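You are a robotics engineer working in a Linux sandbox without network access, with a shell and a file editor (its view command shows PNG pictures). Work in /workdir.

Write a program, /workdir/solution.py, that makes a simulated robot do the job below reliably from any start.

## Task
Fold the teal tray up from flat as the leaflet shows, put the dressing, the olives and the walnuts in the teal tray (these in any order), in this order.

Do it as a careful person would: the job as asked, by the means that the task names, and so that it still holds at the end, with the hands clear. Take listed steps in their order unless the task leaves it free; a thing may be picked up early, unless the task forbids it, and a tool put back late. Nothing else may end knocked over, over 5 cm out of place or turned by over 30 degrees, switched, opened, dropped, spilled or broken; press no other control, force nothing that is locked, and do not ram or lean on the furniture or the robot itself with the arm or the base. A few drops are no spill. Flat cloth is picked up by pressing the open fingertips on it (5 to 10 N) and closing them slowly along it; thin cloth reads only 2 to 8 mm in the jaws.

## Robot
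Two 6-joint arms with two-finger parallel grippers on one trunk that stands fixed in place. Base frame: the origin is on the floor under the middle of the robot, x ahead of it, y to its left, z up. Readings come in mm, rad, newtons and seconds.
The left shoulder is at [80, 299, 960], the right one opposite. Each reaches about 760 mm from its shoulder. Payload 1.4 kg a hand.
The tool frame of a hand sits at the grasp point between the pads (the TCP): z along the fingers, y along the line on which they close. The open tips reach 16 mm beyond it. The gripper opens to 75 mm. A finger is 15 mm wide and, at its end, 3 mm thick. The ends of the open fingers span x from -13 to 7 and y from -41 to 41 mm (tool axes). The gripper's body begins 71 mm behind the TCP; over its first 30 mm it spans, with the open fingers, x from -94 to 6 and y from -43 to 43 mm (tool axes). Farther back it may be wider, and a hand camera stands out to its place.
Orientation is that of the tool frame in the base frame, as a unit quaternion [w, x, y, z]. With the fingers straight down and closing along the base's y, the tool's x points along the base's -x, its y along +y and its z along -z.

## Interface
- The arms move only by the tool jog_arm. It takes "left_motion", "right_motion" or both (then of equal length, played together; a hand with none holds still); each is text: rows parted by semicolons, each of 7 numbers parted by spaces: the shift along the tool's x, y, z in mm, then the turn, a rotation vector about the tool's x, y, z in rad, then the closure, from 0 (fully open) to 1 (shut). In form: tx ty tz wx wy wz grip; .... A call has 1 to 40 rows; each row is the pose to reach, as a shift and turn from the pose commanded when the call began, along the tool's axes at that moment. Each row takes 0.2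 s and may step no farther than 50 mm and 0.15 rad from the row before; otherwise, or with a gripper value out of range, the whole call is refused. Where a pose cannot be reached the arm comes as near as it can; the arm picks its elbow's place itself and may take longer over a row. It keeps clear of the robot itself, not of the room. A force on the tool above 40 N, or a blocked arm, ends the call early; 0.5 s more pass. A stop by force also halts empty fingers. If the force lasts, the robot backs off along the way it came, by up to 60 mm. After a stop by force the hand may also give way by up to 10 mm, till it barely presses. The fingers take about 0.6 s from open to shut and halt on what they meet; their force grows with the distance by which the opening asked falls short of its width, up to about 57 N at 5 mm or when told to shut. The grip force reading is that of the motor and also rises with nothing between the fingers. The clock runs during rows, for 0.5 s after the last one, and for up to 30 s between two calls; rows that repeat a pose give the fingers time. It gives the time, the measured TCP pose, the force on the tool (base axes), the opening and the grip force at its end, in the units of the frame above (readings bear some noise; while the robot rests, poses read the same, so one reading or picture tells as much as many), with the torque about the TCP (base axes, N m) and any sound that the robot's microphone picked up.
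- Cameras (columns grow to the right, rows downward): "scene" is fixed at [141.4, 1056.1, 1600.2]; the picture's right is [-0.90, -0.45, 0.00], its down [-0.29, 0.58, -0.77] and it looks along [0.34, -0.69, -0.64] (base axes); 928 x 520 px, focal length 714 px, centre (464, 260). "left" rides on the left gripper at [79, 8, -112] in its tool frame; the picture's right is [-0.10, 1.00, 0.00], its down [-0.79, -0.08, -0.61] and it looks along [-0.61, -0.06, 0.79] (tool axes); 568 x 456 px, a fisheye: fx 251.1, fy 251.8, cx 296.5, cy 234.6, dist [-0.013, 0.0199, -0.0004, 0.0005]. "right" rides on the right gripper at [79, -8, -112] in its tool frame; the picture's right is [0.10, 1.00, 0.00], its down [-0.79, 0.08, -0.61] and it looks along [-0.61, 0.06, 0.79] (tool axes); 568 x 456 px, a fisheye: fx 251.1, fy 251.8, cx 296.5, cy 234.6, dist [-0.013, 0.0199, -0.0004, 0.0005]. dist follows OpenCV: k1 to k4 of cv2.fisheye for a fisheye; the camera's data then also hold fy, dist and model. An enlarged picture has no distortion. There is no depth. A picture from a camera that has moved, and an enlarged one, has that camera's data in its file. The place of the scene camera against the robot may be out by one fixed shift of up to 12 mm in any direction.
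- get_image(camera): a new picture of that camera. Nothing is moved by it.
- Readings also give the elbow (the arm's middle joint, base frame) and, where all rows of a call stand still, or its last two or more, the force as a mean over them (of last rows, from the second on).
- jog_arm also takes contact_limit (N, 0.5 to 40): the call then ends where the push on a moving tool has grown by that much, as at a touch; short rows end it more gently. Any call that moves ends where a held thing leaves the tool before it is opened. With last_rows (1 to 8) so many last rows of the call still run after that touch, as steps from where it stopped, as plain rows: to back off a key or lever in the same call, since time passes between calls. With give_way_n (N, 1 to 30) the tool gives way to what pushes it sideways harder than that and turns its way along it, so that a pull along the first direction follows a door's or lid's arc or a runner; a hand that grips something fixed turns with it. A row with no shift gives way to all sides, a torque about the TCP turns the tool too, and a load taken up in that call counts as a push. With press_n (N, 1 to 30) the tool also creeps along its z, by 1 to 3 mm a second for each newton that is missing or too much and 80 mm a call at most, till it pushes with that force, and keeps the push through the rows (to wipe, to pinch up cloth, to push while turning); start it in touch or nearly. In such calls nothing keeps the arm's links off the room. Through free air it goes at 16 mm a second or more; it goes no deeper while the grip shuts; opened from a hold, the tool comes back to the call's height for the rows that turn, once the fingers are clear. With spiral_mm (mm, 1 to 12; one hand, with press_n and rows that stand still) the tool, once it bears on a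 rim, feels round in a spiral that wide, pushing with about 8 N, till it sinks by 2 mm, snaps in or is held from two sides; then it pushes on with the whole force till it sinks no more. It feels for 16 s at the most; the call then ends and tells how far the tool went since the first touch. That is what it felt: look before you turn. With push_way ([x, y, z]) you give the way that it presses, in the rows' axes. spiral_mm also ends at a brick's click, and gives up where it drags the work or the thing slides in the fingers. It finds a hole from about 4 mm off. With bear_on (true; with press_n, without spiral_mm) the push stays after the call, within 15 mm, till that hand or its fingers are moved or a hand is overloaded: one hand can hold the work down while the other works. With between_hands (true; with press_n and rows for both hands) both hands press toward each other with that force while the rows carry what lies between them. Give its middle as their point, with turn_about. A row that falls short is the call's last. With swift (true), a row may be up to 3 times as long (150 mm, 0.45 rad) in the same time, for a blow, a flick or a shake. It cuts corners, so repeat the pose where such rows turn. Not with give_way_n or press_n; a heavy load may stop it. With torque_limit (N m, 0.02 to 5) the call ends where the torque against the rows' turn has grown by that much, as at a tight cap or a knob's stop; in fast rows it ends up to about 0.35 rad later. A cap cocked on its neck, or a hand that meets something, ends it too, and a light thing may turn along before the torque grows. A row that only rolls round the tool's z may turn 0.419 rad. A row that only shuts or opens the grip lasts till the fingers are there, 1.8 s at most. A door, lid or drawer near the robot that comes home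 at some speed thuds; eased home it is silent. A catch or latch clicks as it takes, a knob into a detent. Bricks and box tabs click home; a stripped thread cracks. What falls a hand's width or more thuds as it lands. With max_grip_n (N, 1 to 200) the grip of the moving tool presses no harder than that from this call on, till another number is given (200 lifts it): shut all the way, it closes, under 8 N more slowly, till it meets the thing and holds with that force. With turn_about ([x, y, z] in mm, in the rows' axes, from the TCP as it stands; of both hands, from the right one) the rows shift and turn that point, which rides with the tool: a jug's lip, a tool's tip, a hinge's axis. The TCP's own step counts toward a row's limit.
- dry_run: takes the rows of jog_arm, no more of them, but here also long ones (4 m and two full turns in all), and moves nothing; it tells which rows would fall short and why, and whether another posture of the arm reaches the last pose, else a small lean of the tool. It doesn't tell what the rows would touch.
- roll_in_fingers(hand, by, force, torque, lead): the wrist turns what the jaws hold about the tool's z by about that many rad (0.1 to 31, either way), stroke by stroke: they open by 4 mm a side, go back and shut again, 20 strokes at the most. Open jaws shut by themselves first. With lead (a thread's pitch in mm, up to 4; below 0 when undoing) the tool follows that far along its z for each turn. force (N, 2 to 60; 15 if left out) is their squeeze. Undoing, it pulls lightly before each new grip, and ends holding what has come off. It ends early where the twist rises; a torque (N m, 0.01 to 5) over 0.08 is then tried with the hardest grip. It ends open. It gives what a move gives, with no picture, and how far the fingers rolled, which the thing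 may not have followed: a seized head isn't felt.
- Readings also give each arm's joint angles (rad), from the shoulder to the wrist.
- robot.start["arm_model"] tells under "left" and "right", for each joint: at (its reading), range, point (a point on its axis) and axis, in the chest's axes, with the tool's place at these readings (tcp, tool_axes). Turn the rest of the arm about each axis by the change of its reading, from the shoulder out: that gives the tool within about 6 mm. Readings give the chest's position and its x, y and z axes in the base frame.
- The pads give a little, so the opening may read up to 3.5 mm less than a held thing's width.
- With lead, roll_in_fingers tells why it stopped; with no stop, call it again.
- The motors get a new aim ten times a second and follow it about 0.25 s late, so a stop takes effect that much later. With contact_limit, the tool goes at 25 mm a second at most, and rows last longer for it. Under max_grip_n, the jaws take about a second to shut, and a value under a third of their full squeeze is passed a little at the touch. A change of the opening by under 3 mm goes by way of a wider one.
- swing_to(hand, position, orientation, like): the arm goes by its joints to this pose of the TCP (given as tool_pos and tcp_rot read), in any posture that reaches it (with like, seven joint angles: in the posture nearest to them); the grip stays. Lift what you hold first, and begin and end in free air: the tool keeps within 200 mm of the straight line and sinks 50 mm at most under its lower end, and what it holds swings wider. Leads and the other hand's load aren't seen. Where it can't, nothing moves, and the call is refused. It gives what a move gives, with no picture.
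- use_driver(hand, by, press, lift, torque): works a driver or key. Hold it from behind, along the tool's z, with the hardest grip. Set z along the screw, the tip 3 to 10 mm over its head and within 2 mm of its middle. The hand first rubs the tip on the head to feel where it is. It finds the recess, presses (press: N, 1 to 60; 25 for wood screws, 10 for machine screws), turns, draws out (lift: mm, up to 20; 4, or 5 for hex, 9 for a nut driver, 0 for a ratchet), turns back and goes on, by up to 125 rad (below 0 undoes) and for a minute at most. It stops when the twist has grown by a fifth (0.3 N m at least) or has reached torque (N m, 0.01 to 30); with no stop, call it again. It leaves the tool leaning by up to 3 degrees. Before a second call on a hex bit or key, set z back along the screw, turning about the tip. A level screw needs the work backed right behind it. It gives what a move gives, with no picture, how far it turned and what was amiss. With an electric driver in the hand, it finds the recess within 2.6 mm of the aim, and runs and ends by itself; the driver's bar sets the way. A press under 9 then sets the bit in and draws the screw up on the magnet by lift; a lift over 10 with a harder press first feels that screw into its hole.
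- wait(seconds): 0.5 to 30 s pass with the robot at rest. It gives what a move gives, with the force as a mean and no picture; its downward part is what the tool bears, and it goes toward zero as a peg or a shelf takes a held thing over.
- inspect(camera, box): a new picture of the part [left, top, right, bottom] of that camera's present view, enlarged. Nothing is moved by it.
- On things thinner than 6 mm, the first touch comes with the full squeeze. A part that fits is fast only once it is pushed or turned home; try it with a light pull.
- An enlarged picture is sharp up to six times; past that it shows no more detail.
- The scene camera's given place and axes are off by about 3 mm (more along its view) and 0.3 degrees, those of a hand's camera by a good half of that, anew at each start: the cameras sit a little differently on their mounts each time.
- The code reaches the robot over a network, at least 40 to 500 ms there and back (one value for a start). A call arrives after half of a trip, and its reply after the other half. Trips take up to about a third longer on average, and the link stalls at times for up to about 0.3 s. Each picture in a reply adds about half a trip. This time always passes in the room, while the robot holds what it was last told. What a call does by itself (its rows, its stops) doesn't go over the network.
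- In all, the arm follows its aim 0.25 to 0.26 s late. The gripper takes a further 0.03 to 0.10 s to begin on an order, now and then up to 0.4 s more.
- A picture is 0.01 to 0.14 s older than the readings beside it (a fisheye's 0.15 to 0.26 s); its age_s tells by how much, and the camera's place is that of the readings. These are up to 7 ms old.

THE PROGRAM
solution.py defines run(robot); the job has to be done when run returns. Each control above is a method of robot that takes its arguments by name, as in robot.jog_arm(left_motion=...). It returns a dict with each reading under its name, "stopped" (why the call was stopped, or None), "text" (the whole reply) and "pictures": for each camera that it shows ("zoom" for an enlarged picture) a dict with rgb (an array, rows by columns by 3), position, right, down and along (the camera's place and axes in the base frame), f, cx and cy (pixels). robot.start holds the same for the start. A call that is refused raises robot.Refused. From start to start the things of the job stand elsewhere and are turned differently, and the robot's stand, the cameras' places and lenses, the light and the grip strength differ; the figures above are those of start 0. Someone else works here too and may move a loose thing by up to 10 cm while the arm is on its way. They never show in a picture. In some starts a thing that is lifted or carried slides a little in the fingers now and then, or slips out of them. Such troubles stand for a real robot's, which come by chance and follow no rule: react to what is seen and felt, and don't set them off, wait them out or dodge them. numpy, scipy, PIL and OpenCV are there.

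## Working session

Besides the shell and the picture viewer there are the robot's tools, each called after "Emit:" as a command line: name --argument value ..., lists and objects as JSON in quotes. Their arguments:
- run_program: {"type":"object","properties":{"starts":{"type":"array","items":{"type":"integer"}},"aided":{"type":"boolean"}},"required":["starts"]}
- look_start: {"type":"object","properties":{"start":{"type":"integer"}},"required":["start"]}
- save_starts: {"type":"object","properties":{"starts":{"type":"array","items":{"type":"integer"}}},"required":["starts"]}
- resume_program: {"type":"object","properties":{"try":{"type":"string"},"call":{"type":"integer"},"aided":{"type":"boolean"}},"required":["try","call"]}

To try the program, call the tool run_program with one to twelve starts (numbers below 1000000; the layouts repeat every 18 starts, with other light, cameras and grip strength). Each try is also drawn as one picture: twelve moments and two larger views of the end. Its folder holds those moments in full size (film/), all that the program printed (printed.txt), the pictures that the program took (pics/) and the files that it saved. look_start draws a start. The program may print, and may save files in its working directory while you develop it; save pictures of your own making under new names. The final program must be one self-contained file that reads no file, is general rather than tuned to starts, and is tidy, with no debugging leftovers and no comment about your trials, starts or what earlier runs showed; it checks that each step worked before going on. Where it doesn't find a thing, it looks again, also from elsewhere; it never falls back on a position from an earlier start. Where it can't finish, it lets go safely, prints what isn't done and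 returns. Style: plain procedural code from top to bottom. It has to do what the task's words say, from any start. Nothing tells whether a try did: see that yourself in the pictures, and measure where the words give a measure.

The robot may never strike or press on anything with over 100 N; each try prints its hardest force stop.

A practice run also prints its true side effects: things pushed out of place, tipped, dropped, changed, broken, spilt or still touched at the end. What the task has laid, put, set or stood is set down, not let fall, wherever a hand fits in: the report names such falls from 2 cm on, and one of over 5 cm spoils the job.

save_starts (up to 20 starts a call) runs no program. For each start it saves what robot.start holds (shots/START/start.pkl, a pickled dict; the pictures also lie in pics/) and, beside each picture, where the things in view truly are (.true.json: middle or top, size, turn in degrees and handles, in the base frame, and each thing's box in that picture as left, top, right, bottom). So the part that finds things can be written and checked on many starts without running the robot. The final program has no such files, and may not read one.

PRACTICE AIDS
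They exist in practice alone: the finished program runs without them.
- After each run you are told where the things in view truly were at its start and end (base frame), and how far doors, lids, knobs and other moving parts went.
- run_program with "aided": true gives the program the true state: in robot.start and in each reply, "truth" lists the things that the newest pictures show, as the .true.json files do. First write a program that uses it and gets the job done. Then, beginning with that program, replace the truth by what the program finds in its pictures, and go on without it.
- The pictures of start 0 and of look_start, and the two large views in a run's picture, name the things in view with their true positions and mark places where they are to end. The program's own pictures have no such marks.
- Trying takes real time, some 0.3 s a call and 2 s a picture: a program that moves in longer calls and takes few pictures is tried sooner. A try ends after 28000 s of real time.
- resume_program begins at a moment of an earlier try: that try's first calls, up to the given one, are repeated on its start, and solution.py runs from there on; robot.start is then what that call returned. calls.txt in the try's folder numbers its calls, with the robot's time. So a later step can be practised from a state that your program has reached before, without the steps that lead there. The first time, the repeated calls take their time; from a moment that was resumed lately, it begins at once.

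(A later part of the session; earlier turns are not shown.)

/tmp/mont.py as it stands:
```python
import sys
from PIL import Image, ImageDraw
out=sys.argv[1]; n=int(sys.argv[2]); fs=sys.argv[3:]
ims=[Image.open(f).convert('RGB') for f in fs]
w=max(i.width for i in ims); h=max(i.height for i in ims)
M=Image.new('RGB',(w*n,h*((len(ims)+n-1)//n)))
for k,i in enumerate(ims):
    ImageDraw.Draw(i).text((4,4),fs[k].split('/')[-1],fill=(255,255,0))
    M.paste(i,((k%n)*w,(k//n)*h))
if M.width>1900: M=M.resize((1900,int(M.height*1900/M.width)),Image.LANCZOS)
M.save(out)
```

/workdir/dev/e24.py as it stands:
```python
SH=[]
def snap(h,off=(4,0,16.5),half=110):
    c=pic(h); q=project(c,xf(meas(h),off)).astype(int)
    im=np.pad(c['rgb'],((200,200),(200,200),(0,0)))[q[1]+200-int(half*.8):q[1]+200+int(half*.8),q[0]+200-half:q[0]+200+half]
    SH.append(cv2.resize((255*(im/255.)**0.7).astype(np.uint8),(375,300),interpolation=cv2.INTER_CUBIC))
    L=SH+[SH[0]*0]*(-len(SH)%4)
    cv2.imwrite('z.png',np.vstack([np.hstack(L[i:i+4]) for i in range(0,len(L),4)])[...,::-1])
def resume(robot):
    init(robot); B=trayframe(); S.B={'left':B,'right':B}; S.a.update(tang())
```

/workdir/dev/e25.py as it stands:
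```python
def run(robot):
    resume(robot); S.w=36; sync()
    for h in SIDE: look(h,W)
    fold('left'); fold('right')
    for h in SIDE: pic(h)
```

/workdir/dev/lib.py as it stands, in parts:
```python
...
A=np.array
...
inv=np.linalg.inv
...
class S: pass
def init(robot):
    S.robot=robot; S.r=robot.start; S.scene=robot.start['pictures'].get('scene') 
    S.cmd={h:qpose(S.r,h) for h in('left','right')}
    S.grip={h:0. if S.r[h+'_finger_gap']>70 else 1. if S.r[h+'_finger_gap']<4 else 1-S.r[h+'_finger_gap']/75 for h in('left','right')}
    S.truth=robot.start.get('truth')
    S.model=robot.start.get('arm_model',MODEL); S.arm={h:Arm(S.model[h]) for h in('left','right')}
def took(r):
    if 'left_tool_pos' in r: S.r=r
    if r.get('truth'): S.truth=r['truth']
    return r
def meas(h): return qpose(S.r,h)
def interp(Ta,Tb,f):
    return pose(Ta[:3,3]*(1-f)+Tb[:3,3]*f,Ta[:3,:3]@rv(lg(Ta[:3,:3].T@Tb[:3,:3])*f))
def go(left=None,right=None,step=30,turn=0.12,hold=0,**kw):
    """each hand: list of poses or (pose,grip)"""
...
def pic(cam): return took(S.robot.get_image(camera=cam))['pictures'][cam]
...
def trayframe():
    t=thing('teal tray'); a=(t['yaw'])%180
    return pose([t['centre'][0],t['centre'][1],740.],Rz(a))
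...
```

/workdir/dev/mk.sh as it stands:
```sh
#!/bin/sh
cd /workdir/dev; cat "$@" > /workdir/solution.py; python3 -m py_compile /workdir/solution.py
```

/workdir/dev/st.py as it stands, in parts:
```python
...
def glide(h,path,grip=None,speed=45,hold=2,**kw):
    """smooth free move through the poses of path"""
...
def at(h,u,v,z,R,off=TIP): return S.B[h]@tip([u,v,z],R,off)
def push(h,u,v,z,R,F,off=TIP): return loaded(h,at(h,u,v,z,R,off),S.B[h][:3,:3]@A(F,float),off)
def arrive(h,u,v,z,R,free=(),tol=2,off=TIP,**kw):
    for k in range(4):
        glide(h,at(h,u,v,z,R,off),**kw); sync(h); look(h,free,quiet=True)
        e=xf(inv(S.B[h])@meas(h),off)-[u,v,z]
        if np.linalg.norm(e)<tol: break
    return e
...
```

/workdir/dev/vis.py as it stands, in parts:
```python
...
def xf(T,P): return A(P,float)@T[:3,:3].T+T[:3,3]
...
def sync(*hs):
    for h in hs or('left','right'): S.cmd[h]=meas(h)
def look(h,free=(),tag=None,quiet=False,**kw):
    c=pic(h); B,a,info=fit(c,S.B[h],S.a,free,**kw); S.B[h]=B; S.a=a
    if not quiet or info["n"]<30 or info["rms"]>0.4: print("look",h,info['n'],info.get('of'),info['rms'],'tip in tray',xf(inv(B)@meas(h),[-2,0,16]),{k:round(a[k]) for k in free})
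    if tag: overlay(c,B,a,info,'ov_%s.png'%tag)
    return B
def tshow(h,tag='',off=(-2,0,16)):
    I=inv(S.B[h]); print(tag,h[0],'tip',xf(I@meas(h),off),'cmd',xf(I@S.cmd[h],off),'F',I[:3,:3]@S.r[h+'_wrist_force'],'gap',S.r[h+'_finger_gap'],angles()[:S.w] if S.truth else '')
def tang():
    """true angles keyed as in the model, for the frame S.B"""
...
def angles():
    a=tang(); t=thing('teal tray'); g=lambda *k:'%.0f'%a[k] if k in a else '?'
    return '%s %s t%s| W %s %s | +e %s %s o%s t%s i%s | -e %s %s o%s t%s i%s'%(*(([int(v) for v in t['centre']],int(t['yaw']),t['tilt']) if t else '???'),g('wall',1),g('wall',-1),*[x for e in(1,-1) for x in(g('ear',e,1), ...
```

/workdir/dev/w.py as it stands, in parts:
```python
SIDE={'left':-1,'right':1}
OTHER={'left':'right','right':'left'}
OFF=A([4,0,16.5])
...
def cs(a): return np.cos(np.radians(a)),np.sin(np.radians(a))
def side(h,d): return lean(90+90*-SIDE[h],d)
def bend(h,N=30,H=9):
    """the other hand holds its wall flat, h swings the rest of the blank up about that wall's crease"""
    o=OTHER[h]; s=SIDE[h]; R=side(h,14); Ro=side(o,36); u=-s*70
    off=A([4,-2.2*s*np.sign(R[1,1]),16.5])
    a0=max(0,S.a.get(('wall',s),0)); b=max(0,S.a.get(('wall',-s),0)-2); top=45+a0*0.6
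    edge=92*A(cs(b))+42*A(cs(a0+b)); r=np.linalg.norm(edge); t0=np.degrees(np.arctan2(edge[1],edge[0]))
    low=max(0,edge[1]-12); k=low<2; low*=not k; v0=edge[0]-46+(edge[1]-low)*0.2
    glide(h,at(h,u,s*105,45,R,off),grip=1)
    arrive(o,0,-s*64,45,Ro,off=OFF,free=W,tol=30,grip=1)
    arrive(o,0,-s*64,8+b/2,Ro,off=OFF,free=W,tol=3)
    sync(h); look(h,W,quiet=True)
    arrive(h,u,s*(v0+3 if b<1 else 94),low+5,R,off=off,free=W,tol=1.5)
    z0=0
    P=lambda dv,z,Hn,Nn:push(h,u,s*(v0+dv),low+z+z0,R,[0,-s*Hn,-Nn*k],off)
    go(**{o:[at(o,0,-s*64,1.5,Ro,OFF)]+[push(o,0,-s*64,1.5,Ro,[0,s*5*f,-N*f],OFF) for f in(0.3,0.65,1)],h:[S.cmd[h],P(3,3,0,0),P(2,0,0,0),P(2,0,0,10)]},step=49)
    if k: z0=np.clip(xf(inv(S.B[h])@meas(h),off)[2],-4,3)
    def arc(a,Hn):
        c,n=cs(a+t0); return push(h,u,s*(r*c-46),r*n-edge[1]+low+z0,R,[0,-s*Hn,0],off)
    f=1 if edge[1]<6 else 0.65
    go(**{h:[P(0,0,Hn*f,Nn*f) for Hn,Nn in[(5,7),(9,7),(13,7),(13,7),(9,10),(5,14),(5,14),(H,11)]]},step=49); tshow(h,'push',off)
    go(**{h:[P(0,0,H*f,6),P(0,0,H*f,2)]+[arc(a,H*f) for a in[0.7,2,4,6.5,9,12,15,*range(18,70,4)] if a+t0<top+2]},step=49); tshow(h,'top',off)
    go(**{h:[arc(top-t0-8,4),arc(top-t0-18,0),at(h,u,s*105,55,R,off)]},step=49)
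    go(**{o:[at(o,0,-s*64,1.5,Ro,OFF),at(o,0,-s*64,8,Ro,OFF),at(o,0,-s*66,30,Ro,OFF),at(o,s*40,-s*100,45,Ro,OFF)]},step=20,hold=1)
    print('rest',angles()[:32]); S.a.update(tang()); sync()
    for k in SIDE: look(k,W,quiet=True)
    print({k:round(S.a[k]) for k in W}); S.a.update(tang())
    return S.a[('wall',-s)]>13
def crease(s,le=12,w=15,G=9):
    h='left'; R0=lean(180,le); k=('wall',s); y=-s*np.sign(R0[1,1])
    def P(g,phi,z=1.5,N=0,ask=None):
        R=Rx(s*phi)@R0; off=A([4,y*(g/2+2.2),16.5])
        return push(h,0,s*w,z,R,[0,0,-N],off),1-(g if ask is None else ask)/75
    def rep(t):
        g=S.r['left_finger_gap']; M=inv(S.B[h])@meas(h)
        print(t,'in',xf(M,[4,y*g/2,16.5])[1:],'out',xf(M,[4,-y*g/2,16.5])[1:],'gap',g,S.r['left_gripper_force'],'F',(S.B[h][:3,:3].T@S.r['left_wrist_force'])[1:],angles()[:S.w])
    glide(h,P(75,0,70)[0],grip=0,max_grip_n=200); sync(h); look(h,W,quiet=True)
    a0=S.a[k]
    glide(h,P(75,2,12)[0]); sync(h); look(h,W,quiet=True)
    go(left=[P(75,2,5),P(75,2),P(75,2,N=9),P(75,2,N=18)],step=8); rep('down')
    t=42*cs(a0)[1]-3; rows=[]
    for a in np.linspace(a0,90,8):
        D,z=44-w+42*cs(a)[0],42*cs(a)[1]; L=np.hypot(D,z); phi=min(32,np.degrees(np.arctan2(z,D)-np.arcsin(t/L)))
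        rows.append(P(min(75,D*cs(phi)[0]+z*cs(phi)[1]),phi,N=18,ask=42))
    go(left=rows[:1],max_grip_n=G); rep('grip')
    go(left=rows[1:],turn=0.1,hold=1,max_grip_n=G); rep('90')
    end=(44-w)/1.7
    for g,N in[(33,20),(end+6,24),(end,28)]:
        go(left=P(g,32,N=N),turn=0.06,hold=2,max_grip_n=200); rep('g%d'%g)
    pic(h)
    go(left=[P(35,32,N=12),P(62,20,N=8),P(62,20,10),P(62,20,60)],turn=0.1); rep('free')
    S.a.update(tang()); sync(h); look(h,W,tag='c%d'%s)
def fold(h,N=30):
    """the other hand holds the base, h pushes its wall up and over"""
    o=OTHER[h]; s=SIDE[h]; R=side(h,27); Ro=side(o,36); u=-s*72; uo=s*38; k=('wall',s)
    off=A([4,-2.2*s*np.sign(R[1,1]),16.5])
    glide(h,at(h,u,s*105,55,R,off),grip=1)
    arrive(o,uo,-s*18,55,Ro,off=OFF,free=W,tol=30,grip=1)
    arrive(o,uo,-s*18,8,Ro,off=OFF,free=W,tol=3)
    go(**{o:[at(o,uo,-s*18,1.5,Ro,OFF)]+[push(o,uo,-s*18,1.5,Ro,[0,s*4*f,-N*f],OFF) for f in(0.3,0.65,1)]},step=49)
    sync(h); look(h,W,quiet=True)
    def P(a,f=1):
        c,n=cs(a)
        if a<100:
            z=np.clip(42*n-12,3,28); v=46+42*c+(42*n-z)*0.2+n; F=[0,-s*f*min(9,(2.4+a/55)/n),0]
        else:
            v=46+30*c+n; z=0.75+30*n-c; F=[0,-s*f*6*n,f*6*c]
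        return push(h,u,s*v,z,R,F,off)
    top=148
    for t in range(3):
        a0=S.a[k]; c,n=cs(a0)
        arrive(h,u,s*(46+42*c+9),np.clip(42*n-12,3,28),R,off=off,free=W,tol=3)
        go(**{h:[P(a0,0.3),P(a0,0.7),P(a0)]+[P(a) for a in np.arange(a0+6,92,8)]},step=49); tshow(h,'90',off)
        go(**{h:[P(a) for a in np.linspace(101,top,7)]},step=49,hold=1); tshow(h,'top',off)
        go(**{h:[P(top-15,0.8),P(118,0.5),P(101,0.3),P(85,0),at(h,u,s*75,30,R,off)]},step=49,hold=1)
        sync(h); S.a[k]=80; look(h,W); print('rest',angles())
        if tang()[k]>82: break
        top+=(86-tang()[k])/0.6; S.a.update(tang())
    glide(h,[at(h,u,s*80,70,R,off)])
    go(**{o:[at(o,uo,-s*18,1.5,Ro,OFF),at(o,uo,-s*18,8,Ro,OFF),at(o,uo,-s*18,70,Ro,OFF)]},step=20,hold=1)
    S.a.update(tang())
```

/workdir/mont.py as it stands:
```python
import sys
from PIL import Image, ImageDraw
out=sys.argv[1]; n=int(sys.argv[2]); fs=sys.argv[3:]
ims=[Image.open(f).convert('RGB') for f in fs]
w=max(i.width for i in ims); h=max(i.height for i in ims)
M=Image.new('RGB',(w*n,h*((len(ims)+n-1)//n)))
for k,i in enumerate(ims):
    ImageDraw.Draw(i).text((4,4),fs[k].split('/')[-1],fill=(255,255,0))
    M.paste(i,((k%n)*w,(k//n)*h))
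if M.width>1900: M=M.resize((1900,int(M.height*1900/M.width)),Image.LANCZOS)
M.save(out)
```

```bash
cd /workdir; python3 mont.py /tmp/m.png 2 runs/045_start2/pics/157_left.png runs/045_start2/pics/158_right.png; ls runs/045_start2/film; ls /workdir /workdir/*.png 2>/dev/null | head -60; cat shots/2/pics/000_scene.true.json | head -c 3500
```

```text
00_0s.png
01_11s.png
02_30s.png
03_40s.png
04_53s.png
05_64s.png
06_83s.png
07_96s.png
08_108s.png
09_124s.png
10_149s.png
11_158s.png
/workdir:
__pycache__
dev
mont.py
pics
runs
shots
solution.py
start0
{"time_s": 0.0, "things": [{"name": "teal tray", "centre": [413.0, 118.0, 741.0], "size": [211.0, 92.0, 2.0], "yaw": -82.0, "tilt": 0, "foot_top_z": [740.0, 742.0], "box": [391, 281, 517, 412]}, {"name": "dressing", "centre": [659.0, -130.0, 796.0], "size": [48.0, 48.0, 88.0], "yaw": -46.0, "tilt": 0, "foot_top_z": [752.0, 840.0], "box": [416, 132, 444, 187]}, {"name": "teal tray inside", "top": [417.0, 118.0, 742.0], "size": [172.0, 66.0], "yaw": -82.0}, {"name": "olives", "centre": [667.0, -209.0, 790.0], "size": [48.0, 48.0, 76.0], "yaw": -38.0, "tilt": 0, "foot_top_z": [752.0, 828.0], "box": [441, 114, 467, 161]}, {"name": "walnuts", "centre": [675.0, -289.0, 783.0], "size": [48.0, 48.0, 62.0], "yaw": -30.0, "tilt": 0, "foot_top_z": [752.0, 814.0], "box": [463, 99, 489, 139]}, {"name": "teal tray front wall", "centre": [347.0, 109.0, 741.0], "moves": "turns", "axis": [-0.14, 0.99, 0.0], "pivot": [368.0, 112.0, 741.0], "now": -0.0, "shut_open": [90.0, 0.0], "box": [450, 304, 542, 425]}, {"name": "teal tray left front ear", "centre": [332.0, 230.0, 741.0], "handles": [[334.0, 246.0, 741.0]], "moves": "turns", "axis": [0.99, 0.14, 0.0], "pivot": [333.0, 211.0, 741.0], "now": 0.0, "shut_open": [90.0, 0.0], "box": [437, 412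, 476, 445]}, {"name": "teal tray right front ear", "centre": [365.0, -12.0, 741.0], "handles": [[371.0, -27.0, 741.0]], "moves": "turns", "axis": [-0.99, -0.14, 0.0], "pivot": [361.0, 6.0, 741.0], "now": 0.0, "shut_open": [90.0, 0.0], "box": [518, 287, 544, 314]}, {"name": "teal tray left outer wall", "centre": [396.0, 244.0, 741.0], "moves": "turns", "axis": [0.99, 0.14, 0.0], "pivot": [399.0, 223.0, 741.0], "now": 0.0, "shut_open": [90.0, 0.0], "box": [373, 384, 449, 439]}, {"name": "teal tray right outer wall", "centre": [431.0, -8.0, 741.0], "moves": "turns", "axis": [-0.99, -0.14, 0.0], "pivot": [428.0, 13.0, 741.0], "now": 0.0, "shut_open": [90.0, 0.0], "box": [464, 263, 529, 303]}, {"name": "teal tray left wall top", "centre": [393.0, 267.0, 741.0], "moves": "turns", "axis": [0.99, 0.14, 0.0], "pivot": [393.0, 264.0, 741.0], "now": -0.0, "shut_open": [90.0, 0.0], "box": [373, 408, 431, 441]}, {"name": "teal tray right wall top", "centre": [434.0, -31.0, 741.0], "moves": "turns", "axis": [-0.99, -0.14, 0.0], "pivot": [434.0, -29.0, 741.0], "now": -0.0, "shut_open": [90.0, 0.0], "box": [478, 262, 528, 284]}, {"name": "teal tray back wall", "centre": [480.0, 127.0, 741.0], "moves": "turns", "axis": [0.14, -0.99, 0.0], "pivot": [459.0, 124.0, 741.0], "now": -0.0, "shut_open": [90.0, 0.0], "box": [367, 272, 464, 382]}, {"name": "teal tray left inner wall", "centre": [390.0, 289.0, 741.0], "handles": [[388.0, 302.0, 741.0]], "moves": "turns", "axis": [0.99, 0.14, 0.0], "pivot": [393.0, 269.0, 741.0], "now": -0.0, "shut_open": [90.0, 0.0], "box": [357, 411, 429, 466]}, {"name": "teal tray right inner wall", "centre": [437.0, -53.0, 741.0], "handles": [[439.0, -66.0, 741.0]], "moves": "turns", "axis": [-0.99, -0.14, 0.0], "pivot": [434.0, -33.0, 741.0], "now": -0.0, "shut_open":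 [90.0, 0.0], "box": [480, 246, 538, 282]}, {"name": "teal tray left back ear", "centre": [461.0, 248.0, 741.0], "handles": [[456.0, 262.0, 741.0]], "moves": "turns", "axis": [0.99, 0.14, 0.0], "pivot": [466.0, 230.0, 741.0], "now": 0.0, "shut_open": [90.0, 0.0], "box": [360, 370, 390, 404]}]}
```

View /tmp/m.png

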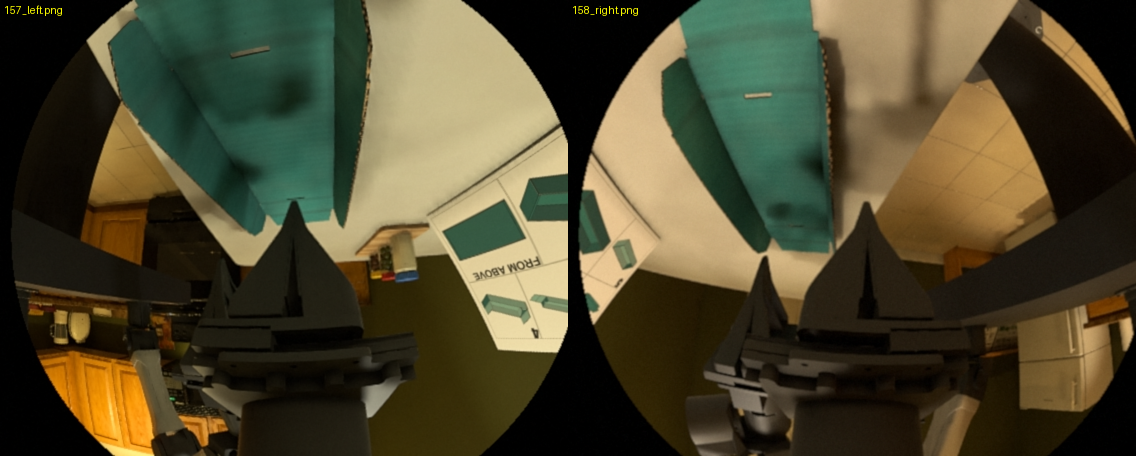

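```bash
cd /workdir/dev; python3 - <<'E'
s=open('w.py').read()
i=s.index('def crease'); j=s.index('def fold')
open('old_crease.py','w').write(s[i:j])
s=s[:i]+'''def press(o,u,v,N=30,H=0,free=W,high=60):
    Ro=side(o,36)
    arrive(o,u,v,high,Ro,off=OFF,free=free,tol=30,grip=1)
    arrive(o,u,v,8,Ro,off=OFF,free=free,tol=3)
    go(**{o:[at(o,u,v,1.5,Ro,OFF)]+[push(o,u,v,1.5,Ro,[0,H*f,-N*f],OFF) for f in(0.3,0.65,1)]},step=49)
def unpress(o,u,v,high=70):
    Ro=side(o,36)
    go(**{o:[at(o,u,v,1.5,Ro,OFF),at(o,u,v,8,Ro,OFF),at(o,u,v,high,Ro,OFF)]},step=20,hold=1)
def fold(h,N=30,top=163):
    """the other hand holds the base, h pushes its wall up and over"""
    o=OTHER[h]; s=SIDE[h]; R=side(h,27); u=-s*72; uo=s*38; k=('wall',s)
    off=A([4,-2.2*s*np.sign(R[1,1]),16.5])
    glide(h,at(h,u,s*105,55,R,off),grip=1)
    press(o,uo,-s*22,N,s*4)
    sync(h); look(h,W,quiet=True)
    def spot(a):
        c,n=cs(a)
        if a<100:
            z=np.clip(42*n-12,3,29); return 46+42*c+(42*n-z)*0.2+n,z
        r=np.interp(a,[100,135],[29,33]); return 46+r*c+n,0.75+r*n-c
    def P(a,f=1,more=0):
        c,n=cs(a); v,z=spot(a)
        F=[0,-s*f*min(9,(2.4+a/55)/n+2),0] if a<100 else [0,-s*f*(6.5*n+2),f*6.5*c]
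        return push(h,u,s*(v-more),z,R,F,off)
    lag=lambda a:s*xf(inv(S.B[h])@meas(h),off)[1]-spot(a)[0]
    for t in range(3):
        a0=S.a[k]; c,n=cs(a0)
        arrive(h,u,s*(46+42*c+9),np.clip(42*n-12,3,28),R,off=off,free=W,tol=3)
        go(**{h:[P(a0,0.3),P(a0,0.7),P(a0)]+[P(a) for a in np.arange(a0+6,99,8)]+[P(a) for a in(103,112,120)]},step=49); tshow(h,'120',off)
        more=np.clip(lag(120)+3,-4,15)
        go(**{h:[P(a,1,more) for a in(120,128,135,140)]},step=49); tshow(h,'140',off)
        more=np.clip(more+lag(140)+2,-6,18)
        go(**{h:[P(a,1,more) for a in np.linspace(143,top,5)]},step=49,hold=2); tshow(h,'top',off)
        go(**{h:[P(top-15,0.8),P(135,0.6),P(118,0.4),P(101,0.2),P(85,0),at(h,u,s*65,32,R,off),at(h,u,s*65,60,R,off),at(h,u,s*10,75,R,off)]},step=25,hold=1)
        sync(h); S.a[k]=85; look(h,W); print('rest',angles())
        S.a.update(tang())
        if S.a[k]>83: break
        top=min(176,top+(88-S.a[k])/0.6)
        glide(h,at(h,u,s*70,65,R,off))
    unpress(o,uo,-s*22)
'''
open('w.py','w').write(s)
E
./mk.sh lib.py vis.py st.py w.py e24.py e25.py
```

```text
(no output)
```

Emit:
resume_program --try "042_start2" --call 63 --aided true

```text
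start 2: the program ran to its end; ended at 161 s after 67 calls; force stops 0; side effects: none; picture: runs/046_start2/film.png
truly, at the start (base frame, mm): teal tray middle [413.0, 118.0, 741.0], turned -82.0 degrees; dressing middle [659.0, -130.0, 796.0], turned -46.0 degrees; teal tray inside top [417.0, 118.0, 742.0], turned -82.0 degrees; olives middle [667.0, -209.0, 790.0], turned -38.0 degrees; walnuts middle [675.0, -289.0, 783.0], turned -30.0 degrees; teal tray front wall middle [347.0, 109.0, 741.0], turned to -0.0 degrees (shut 90.0, open 0.0); teal tray left front ear middle [332.0, 230.0, 741.0], turned to 0.0 degrees (shut 90.0, open 0.0); teal tray right front ear middle [365.0, -12.0, 741.0], turned to 0.0 degrees (shut 90.0, open 0.0); teal tray left outer wall middle [396.0, 244.0, 741.0], turned to 0.0 degrees (shut 90.0, open 0.0); teal tray right outer wall middle [431.0, -8.0, 741.0], turned to 0.0 degrees (shut 90.0, open 0.0); teal tray left wall top middle [393.0, 267.0, 741.0], turned to -0.0 degrees (shut 90.0, open 0.0); teal tray right wall top middle [434.0, -31.0, 741.0], turned to -0.0 degrees (shut 90.0, open 0.0); teal tray back wall middle [480.0, 127.0, 741.0], turned to -0.0 degrees (shut 90.0, open 0.0); teal tray left inner wall middle [390.0, 289.0, 741.0], turned to -0.0 degrees (shut 90.0, open 0.0); teal tray right inner wall middle [437.0, -53.0, 741.0], turned to -0.0 degrees (shut 90.0, open 0.0); teal tray left back ear middle [461.0, 248.0, 741.0], turned to 0.0 degrees (shut 90.0, open 0.0)
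truly, at the end (base frame, mm): teal tray middle [418.0, 117.0, 741.0], turned -81.0 degrees; dressing middle [659.0, -130.0, 796.0], turned -46.0 degrees; teal tray inside top [422.0, 117.0, 742.0], turned -81.0 degrees; olives middle [667.0, -209.0, 790.0], turned -38.0 degrees; walnuts middle [675.0, -289.0, 783.0], turned -30.0 degrees; teal tray right front ear middle [381.0, -13.0, 757.0], turned to 0.3 degrees (shut 90.0, open 0.0); teal tray back wall middle [465.0, 124.0, 762.0], turned to 86.1 degrees (shut 90.0, open 0.0); teal tray front wall middle [361.0, 108.0, 758.0], turned to 55.5 degrees (shut 90.0, open 0.0); teal tray left back ear middle [457.0, 243.0, 760.0], turned to -34.0 degrees (shut 90.0, open 0.0); teal tray right outer wall middle [437.0, -9.0, 741.0], turned to 0.3 degrees (shut 90.0, open 0.0); teal tray left outer wall middle [398.0, 242.0, 741.0], turned to 0.1 degrees (shut 90.0, open 0.0); teal tray right wall top middle [441.0, -32.0, 741.0], turned to -0.0 degrees (shut 90.0, open 0.0); teal tray left front ear middle [343.0, 229.0, 757.0], turned to 0.3 degrees (shut 90.0, open 0.0); teal tray left wall top middle [395.0, 265.0, 741.0], turned to -0.0 degrees (shut 90.0, open 0.0); teal tray right inner wall middle [445.0, -54.0, 741.0], turned to -0.0 degrees (shut 90.0, open 0.0); teal tray right back ear middle [494.0, 8.0, 760.0], turned to -34.0 degrees (shut 90.0, open 0.0)
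truly, parts that move: teal tray front wall turns from 90 (shut) to 0 (open) degrees: -0 at the start, -0 to 129 on the way, 55.5 at the end; teal tray left front ear turns from 90 (shut) to 0 (open) degrees: 0 at the start, 0 to 0.4 on the way, 0.3 at the end; teal tray right front ear turns from 90 (shut) to 0 (open) degrees: 0 at the start, 0 to 0.3 on the way, 0.3 at the end; teal tray left outer wall turns from 90 (shut) to 0 (open) degrees: 0 at the start, 0 to 0.6 on the way, 0.1 at the end; teal tray right outer wall turns from 90 (shut) to 0 (open) degrees: 0 at the start, 0 to 0.6 on the way, 0.3 at the end; teal tray left wall top turns from 90 (shut) to 0 (open) degrees: -0 at the start, -0 to -0 on the way, -0 at the end; teal tray right wall top turns from 90 (shut) to 0 (open) degrees: -0 at the start, -0 to -0 on the way, -0 at the end; teal tray back wall turns from 90 (shut) to 0 (open) degrees: -0 at the start, -0 to 162.1 on the way, 86.1 at the end
look left 120 122 0.29 tip in tray [  63.9 -105.5   55.6] {('wall', 1): 16, ('wall', -1): 22}
look right 147 147 0.35 tip in tray [-37.6 101.2  47.9] {('wall', 1): 14, ('wall', -1): 23}
look left 52 53 0.43 tip in tray [ 66.7 -97.5   6. ] {('wall', 1): 14, ('wall', -1): 26}
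120 l tip [ 74.1 -14.6  25.6] cmd [77.3  4.9 24.9] F [ 0.2 -4.   1.5] gap 0.0 [417, 117, 741] -82 t0| W 16 139 | +
140 l tip [ 74.3 -11.6  21.6] cmd [77.9  5.3 18.4] F [ 1.4 -1.7  7.1] gap 0.0 [417, 117, 741] -82 t0| W 16 146 | +
top l tip [73.9 -8.4 11.9] cmd [77.9  0.4  6.7] F [ 2.1 -1.8 10.4] gap 0.0 [417, 117, 741] -82 t0| W 16 162 | +
look left 119 121 0.32 tip in tray [ 68.6 -14.8  79. ] {('wall', 1): 21, ('wall', -1): 87}
rest [417, 117, 741] -82 t0| W 16 86 | +e 0 -34 o0 t-0 i-0 | -e 0 -34 o0 t-0 i-0
look right 141 143 0.49 tip in tray [-74.4 108.8  53.5] {('wall', 1): 9, ('wall', -1): 87}
120 r tip [-69.8  13.2  30.6] cmd [-70.6   1.2  32.8] F [-0.7  3.   1.6] gap 0.0 [418, 117, 741] -81 t0| W 129 86 | +
140 r tip [-71.5   2.2  22.7] cmd [-73.    2.7  24. ] F [0.1 3.5 0.3] gap 0.0 [418, 117, 741] -81 t0| W 64 86 | +e
top r tip [-74.2   8.    7.8] cmd [-75.4   8.6   9.2] F [-0.3  2.5  1.6] gap 0.0 [418, 117, 741] -81 t0| W 64 86 | +e
look right 117 119 0.46 tip in tray [-64.5  15.6  82.6] {('wall', 1): 54, ('wall', -1): 88}
rest [418, 117, 741] -81 t0| W 54 86 | +e 0 -34 o0 t-0 i-0 | -e 0 -34 o0 t-0 i-0
120 r tip [-69.5   2.7  35.5] cmd [-70.7   1.   32.9] F [-1.1  1.5  0.3] gap 0.0 [418, 117, 741] -81 t0| W 64 86 | +e
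140 r tip [-72.    1.8  25.9] cmd [-73.    2.5  24. ] F [-0.9  2.3  0.1] gap 0.0 [418, 117, 741] -81 t0| W 64 86 | +e
top r tip [-74.6  13.8   2. ] cmd [-76.4  13.4   0.5] F [-1.2  2.1  1.2] gap 0.0 [418, 117, 741] -81 t0| W 64 86 | +e
look right 128 128 0.45 tip in tray [-64.   16.9  84.2] {('wall', 1): 54, ('wall', -1): 87}
rest [418, 117, 741] -81 t0| W 54 86 | +e 0 -34 o0 t-0 i-0 | -e 0 -34 o0 t-0 i-0
120 r tip [-69.3   4.4  33.1] cmd [-70.7   1.   32.9] F [-0.4  2.1  1.2] gap 0.0 [418, 117, 741] -81 t0| W 64 86 | +e
140 r tip [-70.7   2.9  25.8] cmd [-73.    2.5  24. ] F [ 1.4 -3.  -0.6] gap 0.0 [418, 117, 741] -81 t0| W 64 86 | +e
top r tip [-75.8  14.    1.9] cmd [-76.4  13.4   0.5] F [0.7 0.5 0.1] gap 0.0 [418, 117, 741] -81 t0| W 64 86 | +e
look right 120 120 0.42 tip in tray [-65.2  15.   83.5] {('wall', 1): 55, ('wall', -1): 87}
rest [418, 117, 741] -81 t0| W 56 86 | +e 0 -34 o0 t-0 i-0 | -e 0 -34 o0 t-0 i-0
```

```bash
cd /workdir/dev; python3 - <<'E'
s=open('w.py').read()
j=s.index('def fold')
s=s[:j]+'''def fold(h,N=30,top=143,dwell=(8,)):
    """the other hand holds the base, h pushes its wall up and over"""
    o=OTHER[h]; s=SIDE[h]; R=side(h,27); u=-s*72; uo=s*38; k=('wall',s)
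    off=A([4,-2.2*s*np.sign(R[1,1]),16.5])
    glide(h,at(h,u,s*105,55,R,off),grip=1)
    press(o,uo,-s*22,N,s*4)
    sync(h); look(h,W,quiet=True)
    P=lambda v,z,H,N=0:push(h,u,s*v,z,R,[0,-s*H,-N],off)
    def rise(a,f=1):
        c,n=cs(a); z=np.clip(42*n-12,3,21); return P(46+42*c+(42*n-z)*0.2+n,z,f*min(9,(2.4+a/55)/n+2))
    now=lambda:xf(inv(S.B[h])@meas(h),off)*[1,s,1]
    for t in dwell:
        a0=S.a[k]; c,n=cs(a0)
        arrive(h,u,s*(46+42*c+9),np.clip(42*n-12,3,21),R,off=off,free=W,tol=3)
        go(**{h:[rise(a0,0.3),rise(a0,0.7),rise(a0)]+[rise(a) for a in np.arange(a0+6,88,8)]+[P(44,21,7),P(39,21,7,1),P(34,21,6,2),P(29,21,5.5,3),P(24,21,4.5,3)]},step=49,hold=1); tshow(h,'in',off)
        more=0
        for i in range(3):
            if now()[1]<27: break
            more+=now()[1]-22; go(**{h:P(24-more,21,4.5,3)},step=4,hold=1); tshow(h,'more',off)
        z=1.5+(46-now()[1])*np.tan(np.radians(180-top))-3
        go(**{h:P(24-more,min(z,21),4.5,5)},step=2,hold=1); tshow(h,'top',off)
        took(S.robot.wait(seconds=t)); pic(h); print(angles())
        go(**{h:[P(28,21,3,2),P(38,22,2),P(50,24,0),at(h,u,s*65,32,R,off),at(h,u,s*65,60,R,off),at(h,u,s*10,75,R,off)]},step=25,hold=1)
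        sync(h); S.a[k]=85; look(h,W); print('rest',angles())
        S.a.update(tang())
        glide(h,at(h,u,s*70,65,R,off))
    unpress(o,uo,-s*22)
'''
open('w.py','w').write(s)
E
cat > e25.py <<'E'
def run(robot):
    resume(robot); S.w=60; sync()
    for h in SIDE: look(h,W)
    fold('left',dwell=(8,25)); fold('right',dwell=(3,8))
    for h in SIDE: pic(h)
    print(angles())
E
./mk.sh lib.py vis.py st.py w.py e24.py e25.py
```

```text
(no output)
```

Emit:
resume_program --try "042_start2" --call 63 --aided true

```text
start 2: the program ran to its end; ended at 204 s after 70 calls; force stops 1, the hardest at 40 N; side effects: none; picture: runs/047_start2/film.png
truly, at the start (base frame, mm): teal tray middle [413.0, 118.0, 741.0], turned -82.0 degrees; dressing middle [659.0, -130.0, 796.0], turned -46.0 degrees; teal tray inside top [417.0, 118.0, 742.0], turned -82.0 degrees; olives middle [667.0, -209.0, 790.0], turned -38.0 degrees; walnuts middle [675.0, -289.0, 783.0], turned -30.0 degrees; teal tray front wall middle [347.0, 109.0, 741.0], turned to -0.0 degrees (shut 90.0, open 0.0); teal tray left front ear middle [332.0, 230.0, 741.0], turned to 0.0 degrees (shut 90.0, open 0.0); teal tray right front ear middle [365.0, -12.0, 741.0], turned to 0.0 degrees (shut 90.0, open 0.0); teal tray left outer wall middle [396.0, 244.0, 741.0], turned to 0.0 degrees (shut 90.0, open 0.0); teal tray right outer wall middle [431.0, -8.0, 741.0], turned to 0.0 degrees (shut 90.0, open 0.0); teal tray left wall top middle [393.0, 267.0, 741.0], turned to -0.0 degrees (shut 90.0, open 0.0); teal tray right wall top middle [434.0, -31.0, 741.0], turned to -0.0 degrees (shut 90.0, open 0.0); teal tray back wall middle [480.0, 127.0, 741.0], turned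 to -0.0 degrees (shut 90.0, open 0.0); teal tray left inner wall middle [390.0, 289.0, 741.0], turned to -0.0 degrees (shut 90.0, open 0.0); teal tray right inner wall middle [437.0, -53.0, 741.0], turned to -0.0 degrees (shut 90.0, open 0.0); teal tray left back ear middle [461.0, 248.0, 741.0], turned to 0.0 degrees (shut 90.0, open 0.0)
truly, at the end (base frame, mm): teal tray middle [443.0, 118.0, 741.0], turned -67.0 degrees; dressing middle [659.0, -130.0, 796.0], turned -46.0 degrees; teal tray inside top [446.0, 120.0, 742.0], turned -67.0 degrees; olives middle [667.0, -209.0, 790.0], turned -38.0 degrees; walnuts middle [675.0, -289.0, 783.0], turned -30.0 degrees; teal tray right front ear middle [432.0, -20.0, 747.0], turned to 0.3 degrees (shut 90.0, open 0.0); teal tray back wall middle [487.0, 137.0, 762.0], turned to 85.0 degrees (shut 90.0, open 0.0); teal tray front wall middle [382.0, 92.0, 748.0], turned to 19.3 degrees (shut 90.0, open 0.0); teal tray right outer wall middle [493.0, 1.0, 741.0], turned to 0.2 degrees (shut 90.0, open 0.0); teal tray left back ear middle [438.0, 249.0, 760.0], turned to -0.7 degrees (shut 90.0, open 0.0); teal tray right wall top middle [502.0, -20.0, 741.0], turned to -0.1 degrees (shut 90.0, open 0.0); teal tray left outer wall middle [393.0, 235.0, 741.0], turned to 0.4 degrees (shut 90.0, open 0.0); teal tray right inner wall middle [511.0, -41.0, 741.0], turned to -0.0 degrees (shut 90.0, open 0.0); teal tray right back ear middle [535.0, 24.0, 760.0], turned to -0.7 degrees (shut 90.0, open 0.0); teal tray left wall top middle [384.0, 256.0, 741.0], turned to -0.0 degrees (shut 90.0, open 0.0); teal tray left front ear middle [335.0, 205.0, 747.0], turned to 0.3 degrees (shut 90.0, open 0.0)
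truly, parts that move: teal tray front wall turns from 90 (shut) to 0 (open) degrees: -0 at the start, -0 to 19.3 on the way, 19.3 at the end; teal tray left front ear turns from 90 (shut) to 0 (open) degrees: 0 at the start, 0 to 0.4 on the way, 0.3 at the end; teal tray right front ear turns from 90 (shut) to 0 (open) degrees: 0 at the start, 0 to 0.3 on the way, 0.3 at the end; teal tray left outer wall turns from 90 (shut) to 0 (open) degrees: 0 at the start, 0 to 0.9 on the way, 0.4 at the end; teal tray right outer wall turns from 90 (shut) to 0 (open) degrees: 0 at the start, 0 to 0.9 on the way, 0.2 at the end; teal tray left wall top turns from 90 (shut) to 0 (open) degrees: -0 at the start, -0 to -0 on the way, -0 at the end; teal tray right wall top turns from 90 (shut) to 0 (open) degrees: -0 at the start, -0.1 to -0 on the way, -0.1 at the end; teal tray back wall turns from 90 (shut) to 0 (open) degrees: -0 at the start, -0 to 144.3 on the way, 85 at the end
 [417, 117, 741] -82 t0| W 16 139 | +e 0 -2 o0 t-0 i-0 | -e 0
top l tip [ 70.2 -21.2  17.3] cmd [77.3  5.7 12.9] F [ 1.2 -4.7  5.4] gap 0.0 [417, 117, 741] -82 t0| W 16 142 | +e 0 -9 o0 t-0 i-0 | -e 0
[417, 117, 741] -82 t0| W 16 144 | +e 0 -14 o0 t-0 i-0 | -e 0 -14 o0 t-0 i-0
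look left 121 123 0.27 tip in tray [ 67.4 -14.   79.6] {('wall', 1): 20, ('wall', -1): 86}
rest [417, 117, 741] -82 t0| W 16 86 | +e 0 -0 o0 t-0 i-0 | -e 0 -0 o0 t-0 i-0
look left 114 114 0.42 tip in tray [ 65.6 -59.9  23.5] {('wall', 1): 16, ('wall', -1): 78}
in l tip [ 72.8 -20.7  19.7] cmd [76.  -2.  17.8] F [ 0.6 -3.   2.2] gap 0.0 [417, 117, 741] -82 t0| W 16 139 | +e 0 -3 o0 t-0 i-0 | -e 0
top l tip [ 72.8 -22.   16.6] cmd [77.3 -0.8 13.4] F [ 0.5 -4.5  4.4] gap 0.0 [417, 117, 741] -82 t0| W 16 141 | +e 0 -6 o0 t-0 i-0 | -e 0
[417, 117, 741] -82 t0| W 16 141 | +e 0 -8 o0 t-0 i-0 | -e 0 -8 o0 t-0 i-0
look left 125 125 0.31 tip in tray [ 70.7 -14.1  77.7] {('wall', 1): 20, ('wall', -1): 86}
rest [417, 117, 741] -82 t0| W 16 86 | +e 0 -1 o0 t-0 i-0 | -e 0 -1 o0 t-0 i-0
   ! ['stopped in row 15 (left hand): the force on the tool passed its limit at 40 N (the readings are from after the stop); the commanded pose is now the measured one']
in r tip [-78.4  64.   19.2] cmd [-78.4  64.   19.2] F [ 1.  -3.  -1.1] gap 0.0 [432, 117, 741] -73 t0| W 18 85 | +e 0 -1 o1 t-0 i-0 | -e 0 
more r tip [-71.7 -38.5  24.9] cmd [-72.5 -35.1  22. ] F [ 0.4 -0.6  0.8] gap 0.0 [432, 117, 741] -73 t0| W 18 85 | +e 0 -1 o1 t-0 i-0 | -e 0 
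top r tip [-73.5 -37.3  22.5] cmd [-74.2 -33.6  20. ] F [ 0.  -0.1  0.9] gap 0.0 [432, 117, 741] -73 t0| W 18 85 | +e 0 -1 o1 t-0 i-0 | -e 0 
[432, 117, 741] -73 t0| W 18 85 | +e 0 -1 o1 t-0 i-0 | -e 0 -1 o1 t-0 i-0
look right 87 98 0.41 tip in tray [-58.   27.3  76.5] {('wall', 1): 54, ('wall', -1): 87}
rest [432, 117, 741] -73 t0| W 18 85 | +e 0 -1 o1 t-0 i-0 | -e 0 -1 o1 t-0 i-0
in r tip [-74.3   7.   20.5] cmd [-72.6   6.1  22.1] F [ 0.9 -3.7 -1.1] gap 0.0 [443, 119, 741] -67 t0| W 19 85 | +e 0 -1 o0 t-0 i-0 | -e 0 
top r tip [-74.    7.6  19.8] cmd [-74.1   7.4  20.3] F [-0.7 -0.2 -0.4] gap 0.0 [443, 119, 741] -67 t0| W 19 85 | +e 0 -1 o0 t-0 i-0 | -e 0 
[443, 119, 741] -67 t0| W 19 85 | +e 0 -1 o0 t-0 i-0 | -e 0 -1 o0 t-0 i-0
look right 83 95 0.42 tip in tray [-57.8  24.9  72.1] {('wall', 1): 63, ('wall', -1): 87}
rest [443, 119, 741] -67 t0| W 19 85 | +e 0 -1 o0 t-0 i-0 | -e 0 -1 o0 t-0 i-0
[443, 118, 741] -67 t0| W 19 85 | +e 0 -1 o0 t-0 i-0 | -e 0 -1 o0 t-0 i-0
```

```bash
cd /workdir/dev; python3 - <<'E'
s=open('w.py').read()
s=s.replace("top=45+a0*0.6","top=60")
s=s.replace("""step=49); tshow(h,'top',off)
    go(**{h:[arc(top-t0-8,4)""","""step=49); tshow(h,'top',off); dwell(4)
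    go(**{h:[arc(top-t0-8,4)""")
j=s.index('def fold')
s=s[:j]+'''def dwell(t): took(S.robot.wait(seconds=t))
def fold(h,N=26,top=145):
    """the other hand holds the base, h pushes its wall up and over"""
    o=OTHER[h]; s=SIDE[h]; R=side(h,27); u=-s*72; uo=s*38; k=('wall',s)
    off=A([4,-2.2*s*np.sign(R[1,1]),16.5])
    glide(h,at(h,u,s*105,55,R,off),grip=1)
    press(o,uo,-s*22,N,s*4)
    sync(h); look(h,W,quiet=True)
    P=lambda v,z,H,N=0:push(h,u,s*v,z,R,[0,-s*H,-N],off)
    def spot(a):
        c,n=cs(a); z=np.clip(42*n-15,3,21); return 46+42*c+(42*n-z)*0.2+n,z
    rise=lambda a,f=1:P(*spot(a),f*min(9,(2.4+a/55)/cs(a)[1]+2))
    now=lambda:xf(inv(S.B[h])@meas(h),off)*[1,s,1]
    for t in range(2):
        a0=S.a[k]; v,z=spot(a0)
        arrive(h,u,s*(v+6),z,R,off=off,free=W,tol=3)
        go(**{h:[rise(a0,0.3),rise(a0,0.7),rise(a0)]+[rise(a) for a in np.r_[np.arange(a0+3,55,4),np.arange(max(58,a0+6),88,8)]]},step=49); tshow(h,'80',off)
        if now()[1]<68:
            go(**{h:[P(44,21,7),P(39,21,7,1),P(34,21,6,2),P(29,21,5.5,3),P(24,21,4.5,3)]},step=49,hold=1); tshow(h,'in',off)
            more=0
            for i in range(3):
                if now()[1]<27: break
                more+=now()[1]-22; go(**{h:P(24-more,21,4.5,3)},step=4,hold=1); tshow(h,'more',off)
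            z=1.5+(46-now()[1])*np.tan(np.radians(180-top))-3
            go(**{h:P(24-more,min(z,21),4.5,5)},step=2,hold=1); dwell(7); tshow(h,'top',off)
            go(**{h:[P(28,21,3,2),P(38,22,2),P(50,24,0)]},step=25)
        go(**{h:[at(h,u,s*75,32,R,off),at(h,u,s*75,60,R,off),at(h,u,s*10,75,R,off)]},step=25,hold=1)
        sync(h); S.a.update(tang()); look(h,W); print('rest',angles())
        S.a.update(tang())
        if S.a[k]>83: break
        glide(h,at(h,u,s*85,65,R,off))
    unpress(o,uo,-s*22)
def ears(h,le=18):
    o=OTHER[h]; e=-SIDE[h]; R=side(h,le); E=[('ear',e,1),('ear',e,-1)]
    P=lambda u,v,z=9:at(h,e*u,v,z,R,OFF)
    glide(h,P(143,0,70),grip=1)
    press(o,-e*50,0,15,high=70)
    for s in(1,-1):
        arrive(h,e*143,s*68,60,R,off=OFF,free=W,tol=30)
        arrive(h,e*143,s*68,9,R,off=OFF,free=W,tol=3)
        go(**{h:[P(143,s*35),P(135,s*20),P(90,s*20),P(82,s*24),P(82,s*34)]},step=9,hold=1); dwell(2); tshow(h,'ear',OFF)
        go(**{h:[P(84,s*22),P(84,s*22,60),P(110,0,70)]},step=15,hold=1)
        S.a.update(tang()); sync(h); look(h,E); print(angles()); S.a.update(tang())
    unpress(o,-e*50,0)
'''
open('w.py','w').write(s)
E
cat > e26.py <<'E'
def run(robot):
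    init(robot); S.w=36
    B=trayframe(); S.B={'left':B,'right':B}
    for h,s in SIDE.items():
        glide(h,[at(h,-s*80,s*110,150,side(h,28),OFF)],grip=1); sync(h); look(h,quiet=True)
    for h in('right','left'):
        for k in range(3):
            if bend(h): break
        else: return
    fold('left'); fold('right')
    if min(S.a[k] for k in W)<78: return
    S.w=100
    ears('left'); ears('right')
E
./mk.sh lib.py vis.py st.py w.py e24.py e26.py
```

```text
(no output)
```

Emit:
run_program --starts '[2]' --aided true

```text
start 2: the program ran to its end; ended at 144 s after 100 calls; force stops 1, the hardest at 40 N; side effects: none; picture: runs/048_start2/film.png
truly, at the start (base frame, mm): teal tray middle [413.0, 118.0, 741.0], turned -82.0 degrees; dressing middle [659.0, -130.0, 796.0], turned -46.0 degrees; teal tray inside top [417.0, 118.0, 742.0], turned -82.0 degrees; olives middle [667.0, -209.0, 790.0], turned -38.0 degrees; walnuts middle [675.0, -289.0, 783.0], turned -30.0 degrees; teal tray front wall middle [347.0, 109.0, 741.0], turned to -0.0 degrees (shut 90.0, open 0.0); teal tray left front ear middle [332.0, 230.0, 741.0], turned to 0.0 degrees (shut 90.0, open 0.0); teal tray right front ear middle [365.0, -12.0, 741.0], turned to 0.0 degrees (shut 90.0, open 0.0); teal tray left outer wall middle [396.0, 244.0, 741.0], turned to 0.0 degrees (shut 90.0, open 0.0); teal tray right outer wall middle [431.0, -8.0, 741.0], turned to 0.0 degrees (shut 90.0, open 0.0); teal tray left wall top middle [393.0, 267.0, 741.0], turned to -0.0 degrees (shut 90.0, open 0.0); teal tray right wall top middle [434.0, -31.0, 741.0], turned to -0.0 degrees (shut 90.0, open 0.0); teal tray back wall middle [480.0, 127.0, 741.0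], turned to -0.0 degrees (shut 90.0, open 0.0); teal tray left inner wall middle [390.0, 289.0, 741.0], turned to -0.0 degrees (shut 90.0, open 0.0); teal tray right inner wall middle [437.0, -53.0, 741.0], turned to -0.0 degrees (shut 90.0, open 0.0); teal tray left back ear middle [461.0, 248.0, 741.0], turned to 0.0 degrees (shut 90.0, open 0.0)
truly, at the end (base frame, mm): teal tray middle [427.0, 119.0, 741.0], turned -75.0 degrees; dressing middle [659.0, -130.0, 796.0], turned -46.0 degrees; teal tray inside top [431.0, 120.0, 742.0], turned -75.0 degrees; olives middle [667.0, -209.0, 790.0], turned -38.0 degrees; walnuts middle [675.0, -289.0, 783.0], turned -30.0 degrees; teal tray right front ear middle [398.0, -16.0, 749.0], turned to 0.4 degrees (shut 90.0, open 0.0); teal tray back wall middle [473.0, 131.0, 762.0], turned to 85.6 degrees (shut 90.0, open 0.0); teal tray front wall middle [364.0, 101.0, 749.0], turned to 22.9 degrees (shut 90.0, open 0.0); teal tray right outer wall middle [461.0, -4.0, 741.0], turned to 0.1 degrees (shut 90.0, open 0.0); teal tray left back ear middle [441.0, 250.0, 760.0], turned to -5.0 degrees (shut 90.0, open 0.0); teal tray right wall top middle [467.0, -26.0, 741.0], turned to -0.0 degrees (shut 90.0, open 0.0); teal tray right inner wall middle [473.0, -48.0, 741.0], turned to -0.0 degrees (shut 90.0, open 0.0); teal tray left outer wall middle [393.0, 241.0, 741.0], turned to 0.3 degrees (shut 90.0, open 0.0); teal tray right back ear middle [507.0, 14.0, 760.0], turned to -5.0 degrees (shut 90.0, open 0.0); teal tray left wall top middle [386.0, 263.0, 741.0], turned to -0.0 degrees (shut 90.0, open 0.0); teal tray left front ear middle [332.0, 220.0, 749.0], turned to 0.4 degrees (shut 90.0, open 0.0)
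truly, parts that move: teal tray front wall turns from 90 (shut) to 0 (open) degrees: -0 at the start, -0.1 to 44.9 on the way, 22.9 at the end; teal tray left front ear turns from 90 (shut) to 0 (open) degrees: 0 at the start, 0 to 0.4 on the way, 0.4 at the end; teal tray right front ear turns from 90 (shut) to 0 (open) degrees: 0 at the start, 0 to 0.4 on the way, 0.4 at the end; teal tray left outer wall turns from 90 (shut) to 0 (open) degrees: 0 at the start, 0 to 1 on the way, 0.3 at the end; teal tray right outer wall turns from 90 (shut) to 0 (open) degrees: 0 at the start, 0 to 1 on the way, 0.1 at the end; teal tray left wall top turns from 90 (shut) to 0 (open) degrees: -0 at the start, -0 to -0 on the way, -0 at the end; teal tray right wall top turns from 90 (shut) to 0 (open) degrees: -0 at the start, -0 to -0 on the way, -0 at the end; teal tray back wall turns from 90 (shut) to 0 (open) degrees: -0 at the start, -0 to 145.2 on the way, 85.6 at the end
push r tip [-73.9  83.8  -2.2] cmd [-66.6  57.6  -2. ] F [-2.  10.   5.2] gap 0.0 [414, 118, 741] -82 t0| W -0 -0 | +e
top r tip [-71.4   0.8 118.6] cmd [-64.3 -11.1 117.7] F [-4.4  6.6  1.1] gap 0.0 [440, 122, 783] -82 t65| W 6 65 | +e
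rest [415, 118, 741] -81 t0| W 1 31 |
{('wall', 1): 1, ('wall', -1): 32}
push l tip [ 70.7 -80.6  11.1] cmd [ 73.4 -57.8   8.5] F [-0.7 -6.5  1.7] gap 0.0 [415, 118, 741] -81 t0| W -0 35 | +e
   ! ['the right forearm leant on something, up to 11 N']
top l tip [ 74.8 -10.   98.5] cmd [73.7  5.8 99.1] F [ 2.8 -7.5 -1.3] gap 0.0 [402, 116, 773] -81 t45| W 45 56 | +
   ! ['the right forearm leant on something, up to 5 N']
rest [414, 118, 741] -81 t0| W 21 35 
{('wall', 1): 19, ('wall', -1): 36}
80 l tip [ 71.5 -64.3  24.2] cmd [ 74.3 -30.4  19.1] F [ 3.  -7.6  6.7] gap 0.0 [414, 118, 741] -81 t0| W 21 66 | +e
in l tip [ 71.3 -30.1  20.4] cmd [76.1 -2.2 17.8] F [-0.2 -5.9  1.9] gap 0.0 [414, 118, 741] -81 t0| W 21 129 | +
more l tip [ 71.8 -22.7  21.3] cmd [76.2  5.9 17.8] F [ 0.8 -5.6  3.4] gap 0.0 [414, 118, 741] -81 t0| W 21 139 | +
top l tip [ 71.1 -22.8  16.6] cmd [77.6  7.  10.6] F [ 0.9 -3.6  6.9] gap 0.0 [414, 118, 741] -81 t0| W 21 145 | +
look left 121 124 0.33 tip in tray [ 68.3 -13.4  75.3] {('wall', 1): 23, ('wall', -1): 87}
rest [414, 118, 741] -81 t0| W 21 86 | +e 0 -5 o0 t-0 i-0 | -e 0 -5 o0 t-0 i-0
look right 119 120 0.45 tip in tray [-73.9 107.7  54. ] {('wall', 1): 18, ('wall', -1): 86}
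   ! ['stopped in row 5 (left hand): the force on the tool passed its limit at 40 N (the readings are from after the stop); the commanded pose is now the measured one']
80 r tip [-73.3  87.2   3.9] cmd [-73.3  87.2   3.9] F [ 0.9 -0.6  0.3] gap 0.0 [416, 117, 741] -80 t0| W 22 86 | +e
look right 98 98 0.41 tip in tray [-64.9  16.6  85.9] {('wall', 1): 23, ('wall', -1): 88}
rest [417, 117, 741] -80 t0| W 23 86 | +e 0 -5 o0 t-0 i-0 | -e 0 -5 o0 t-0 i-0
80 r tip [-67.9  32.8  27. ] cmd [-68.5  31.6  26.5] F [-0.6  1.5  1.1] gap 0.0 [427, 119, 741] -75 t0| W 23 86 | +e
in r tip [-71.7   6.8  21.9] cmd [-72.2   6.8  22.3] F [-0.2  2.2 -0.2] gap 0.0 [427, 119, 741] -75 t0| W 23 86 | +e
top r tip [-75.2   8.7  19.7] cmd [-73.9   8.2  20.5] F [ 1.1 -0.3  0.7] gap 0.0 [427, 119, 741] -75 t0| W 23 86 | +e
look right 112 112 0.31 tip in tray [-59.9  36.3  83.4] {('wall', 1): 21, ('wall', -1): 87}
rest [427, 119, 741] -75 t0| W 23 86 | +e 0 -5 o0 t-0 i-0 | -e 0 -5 o0 t-0 i-0
```

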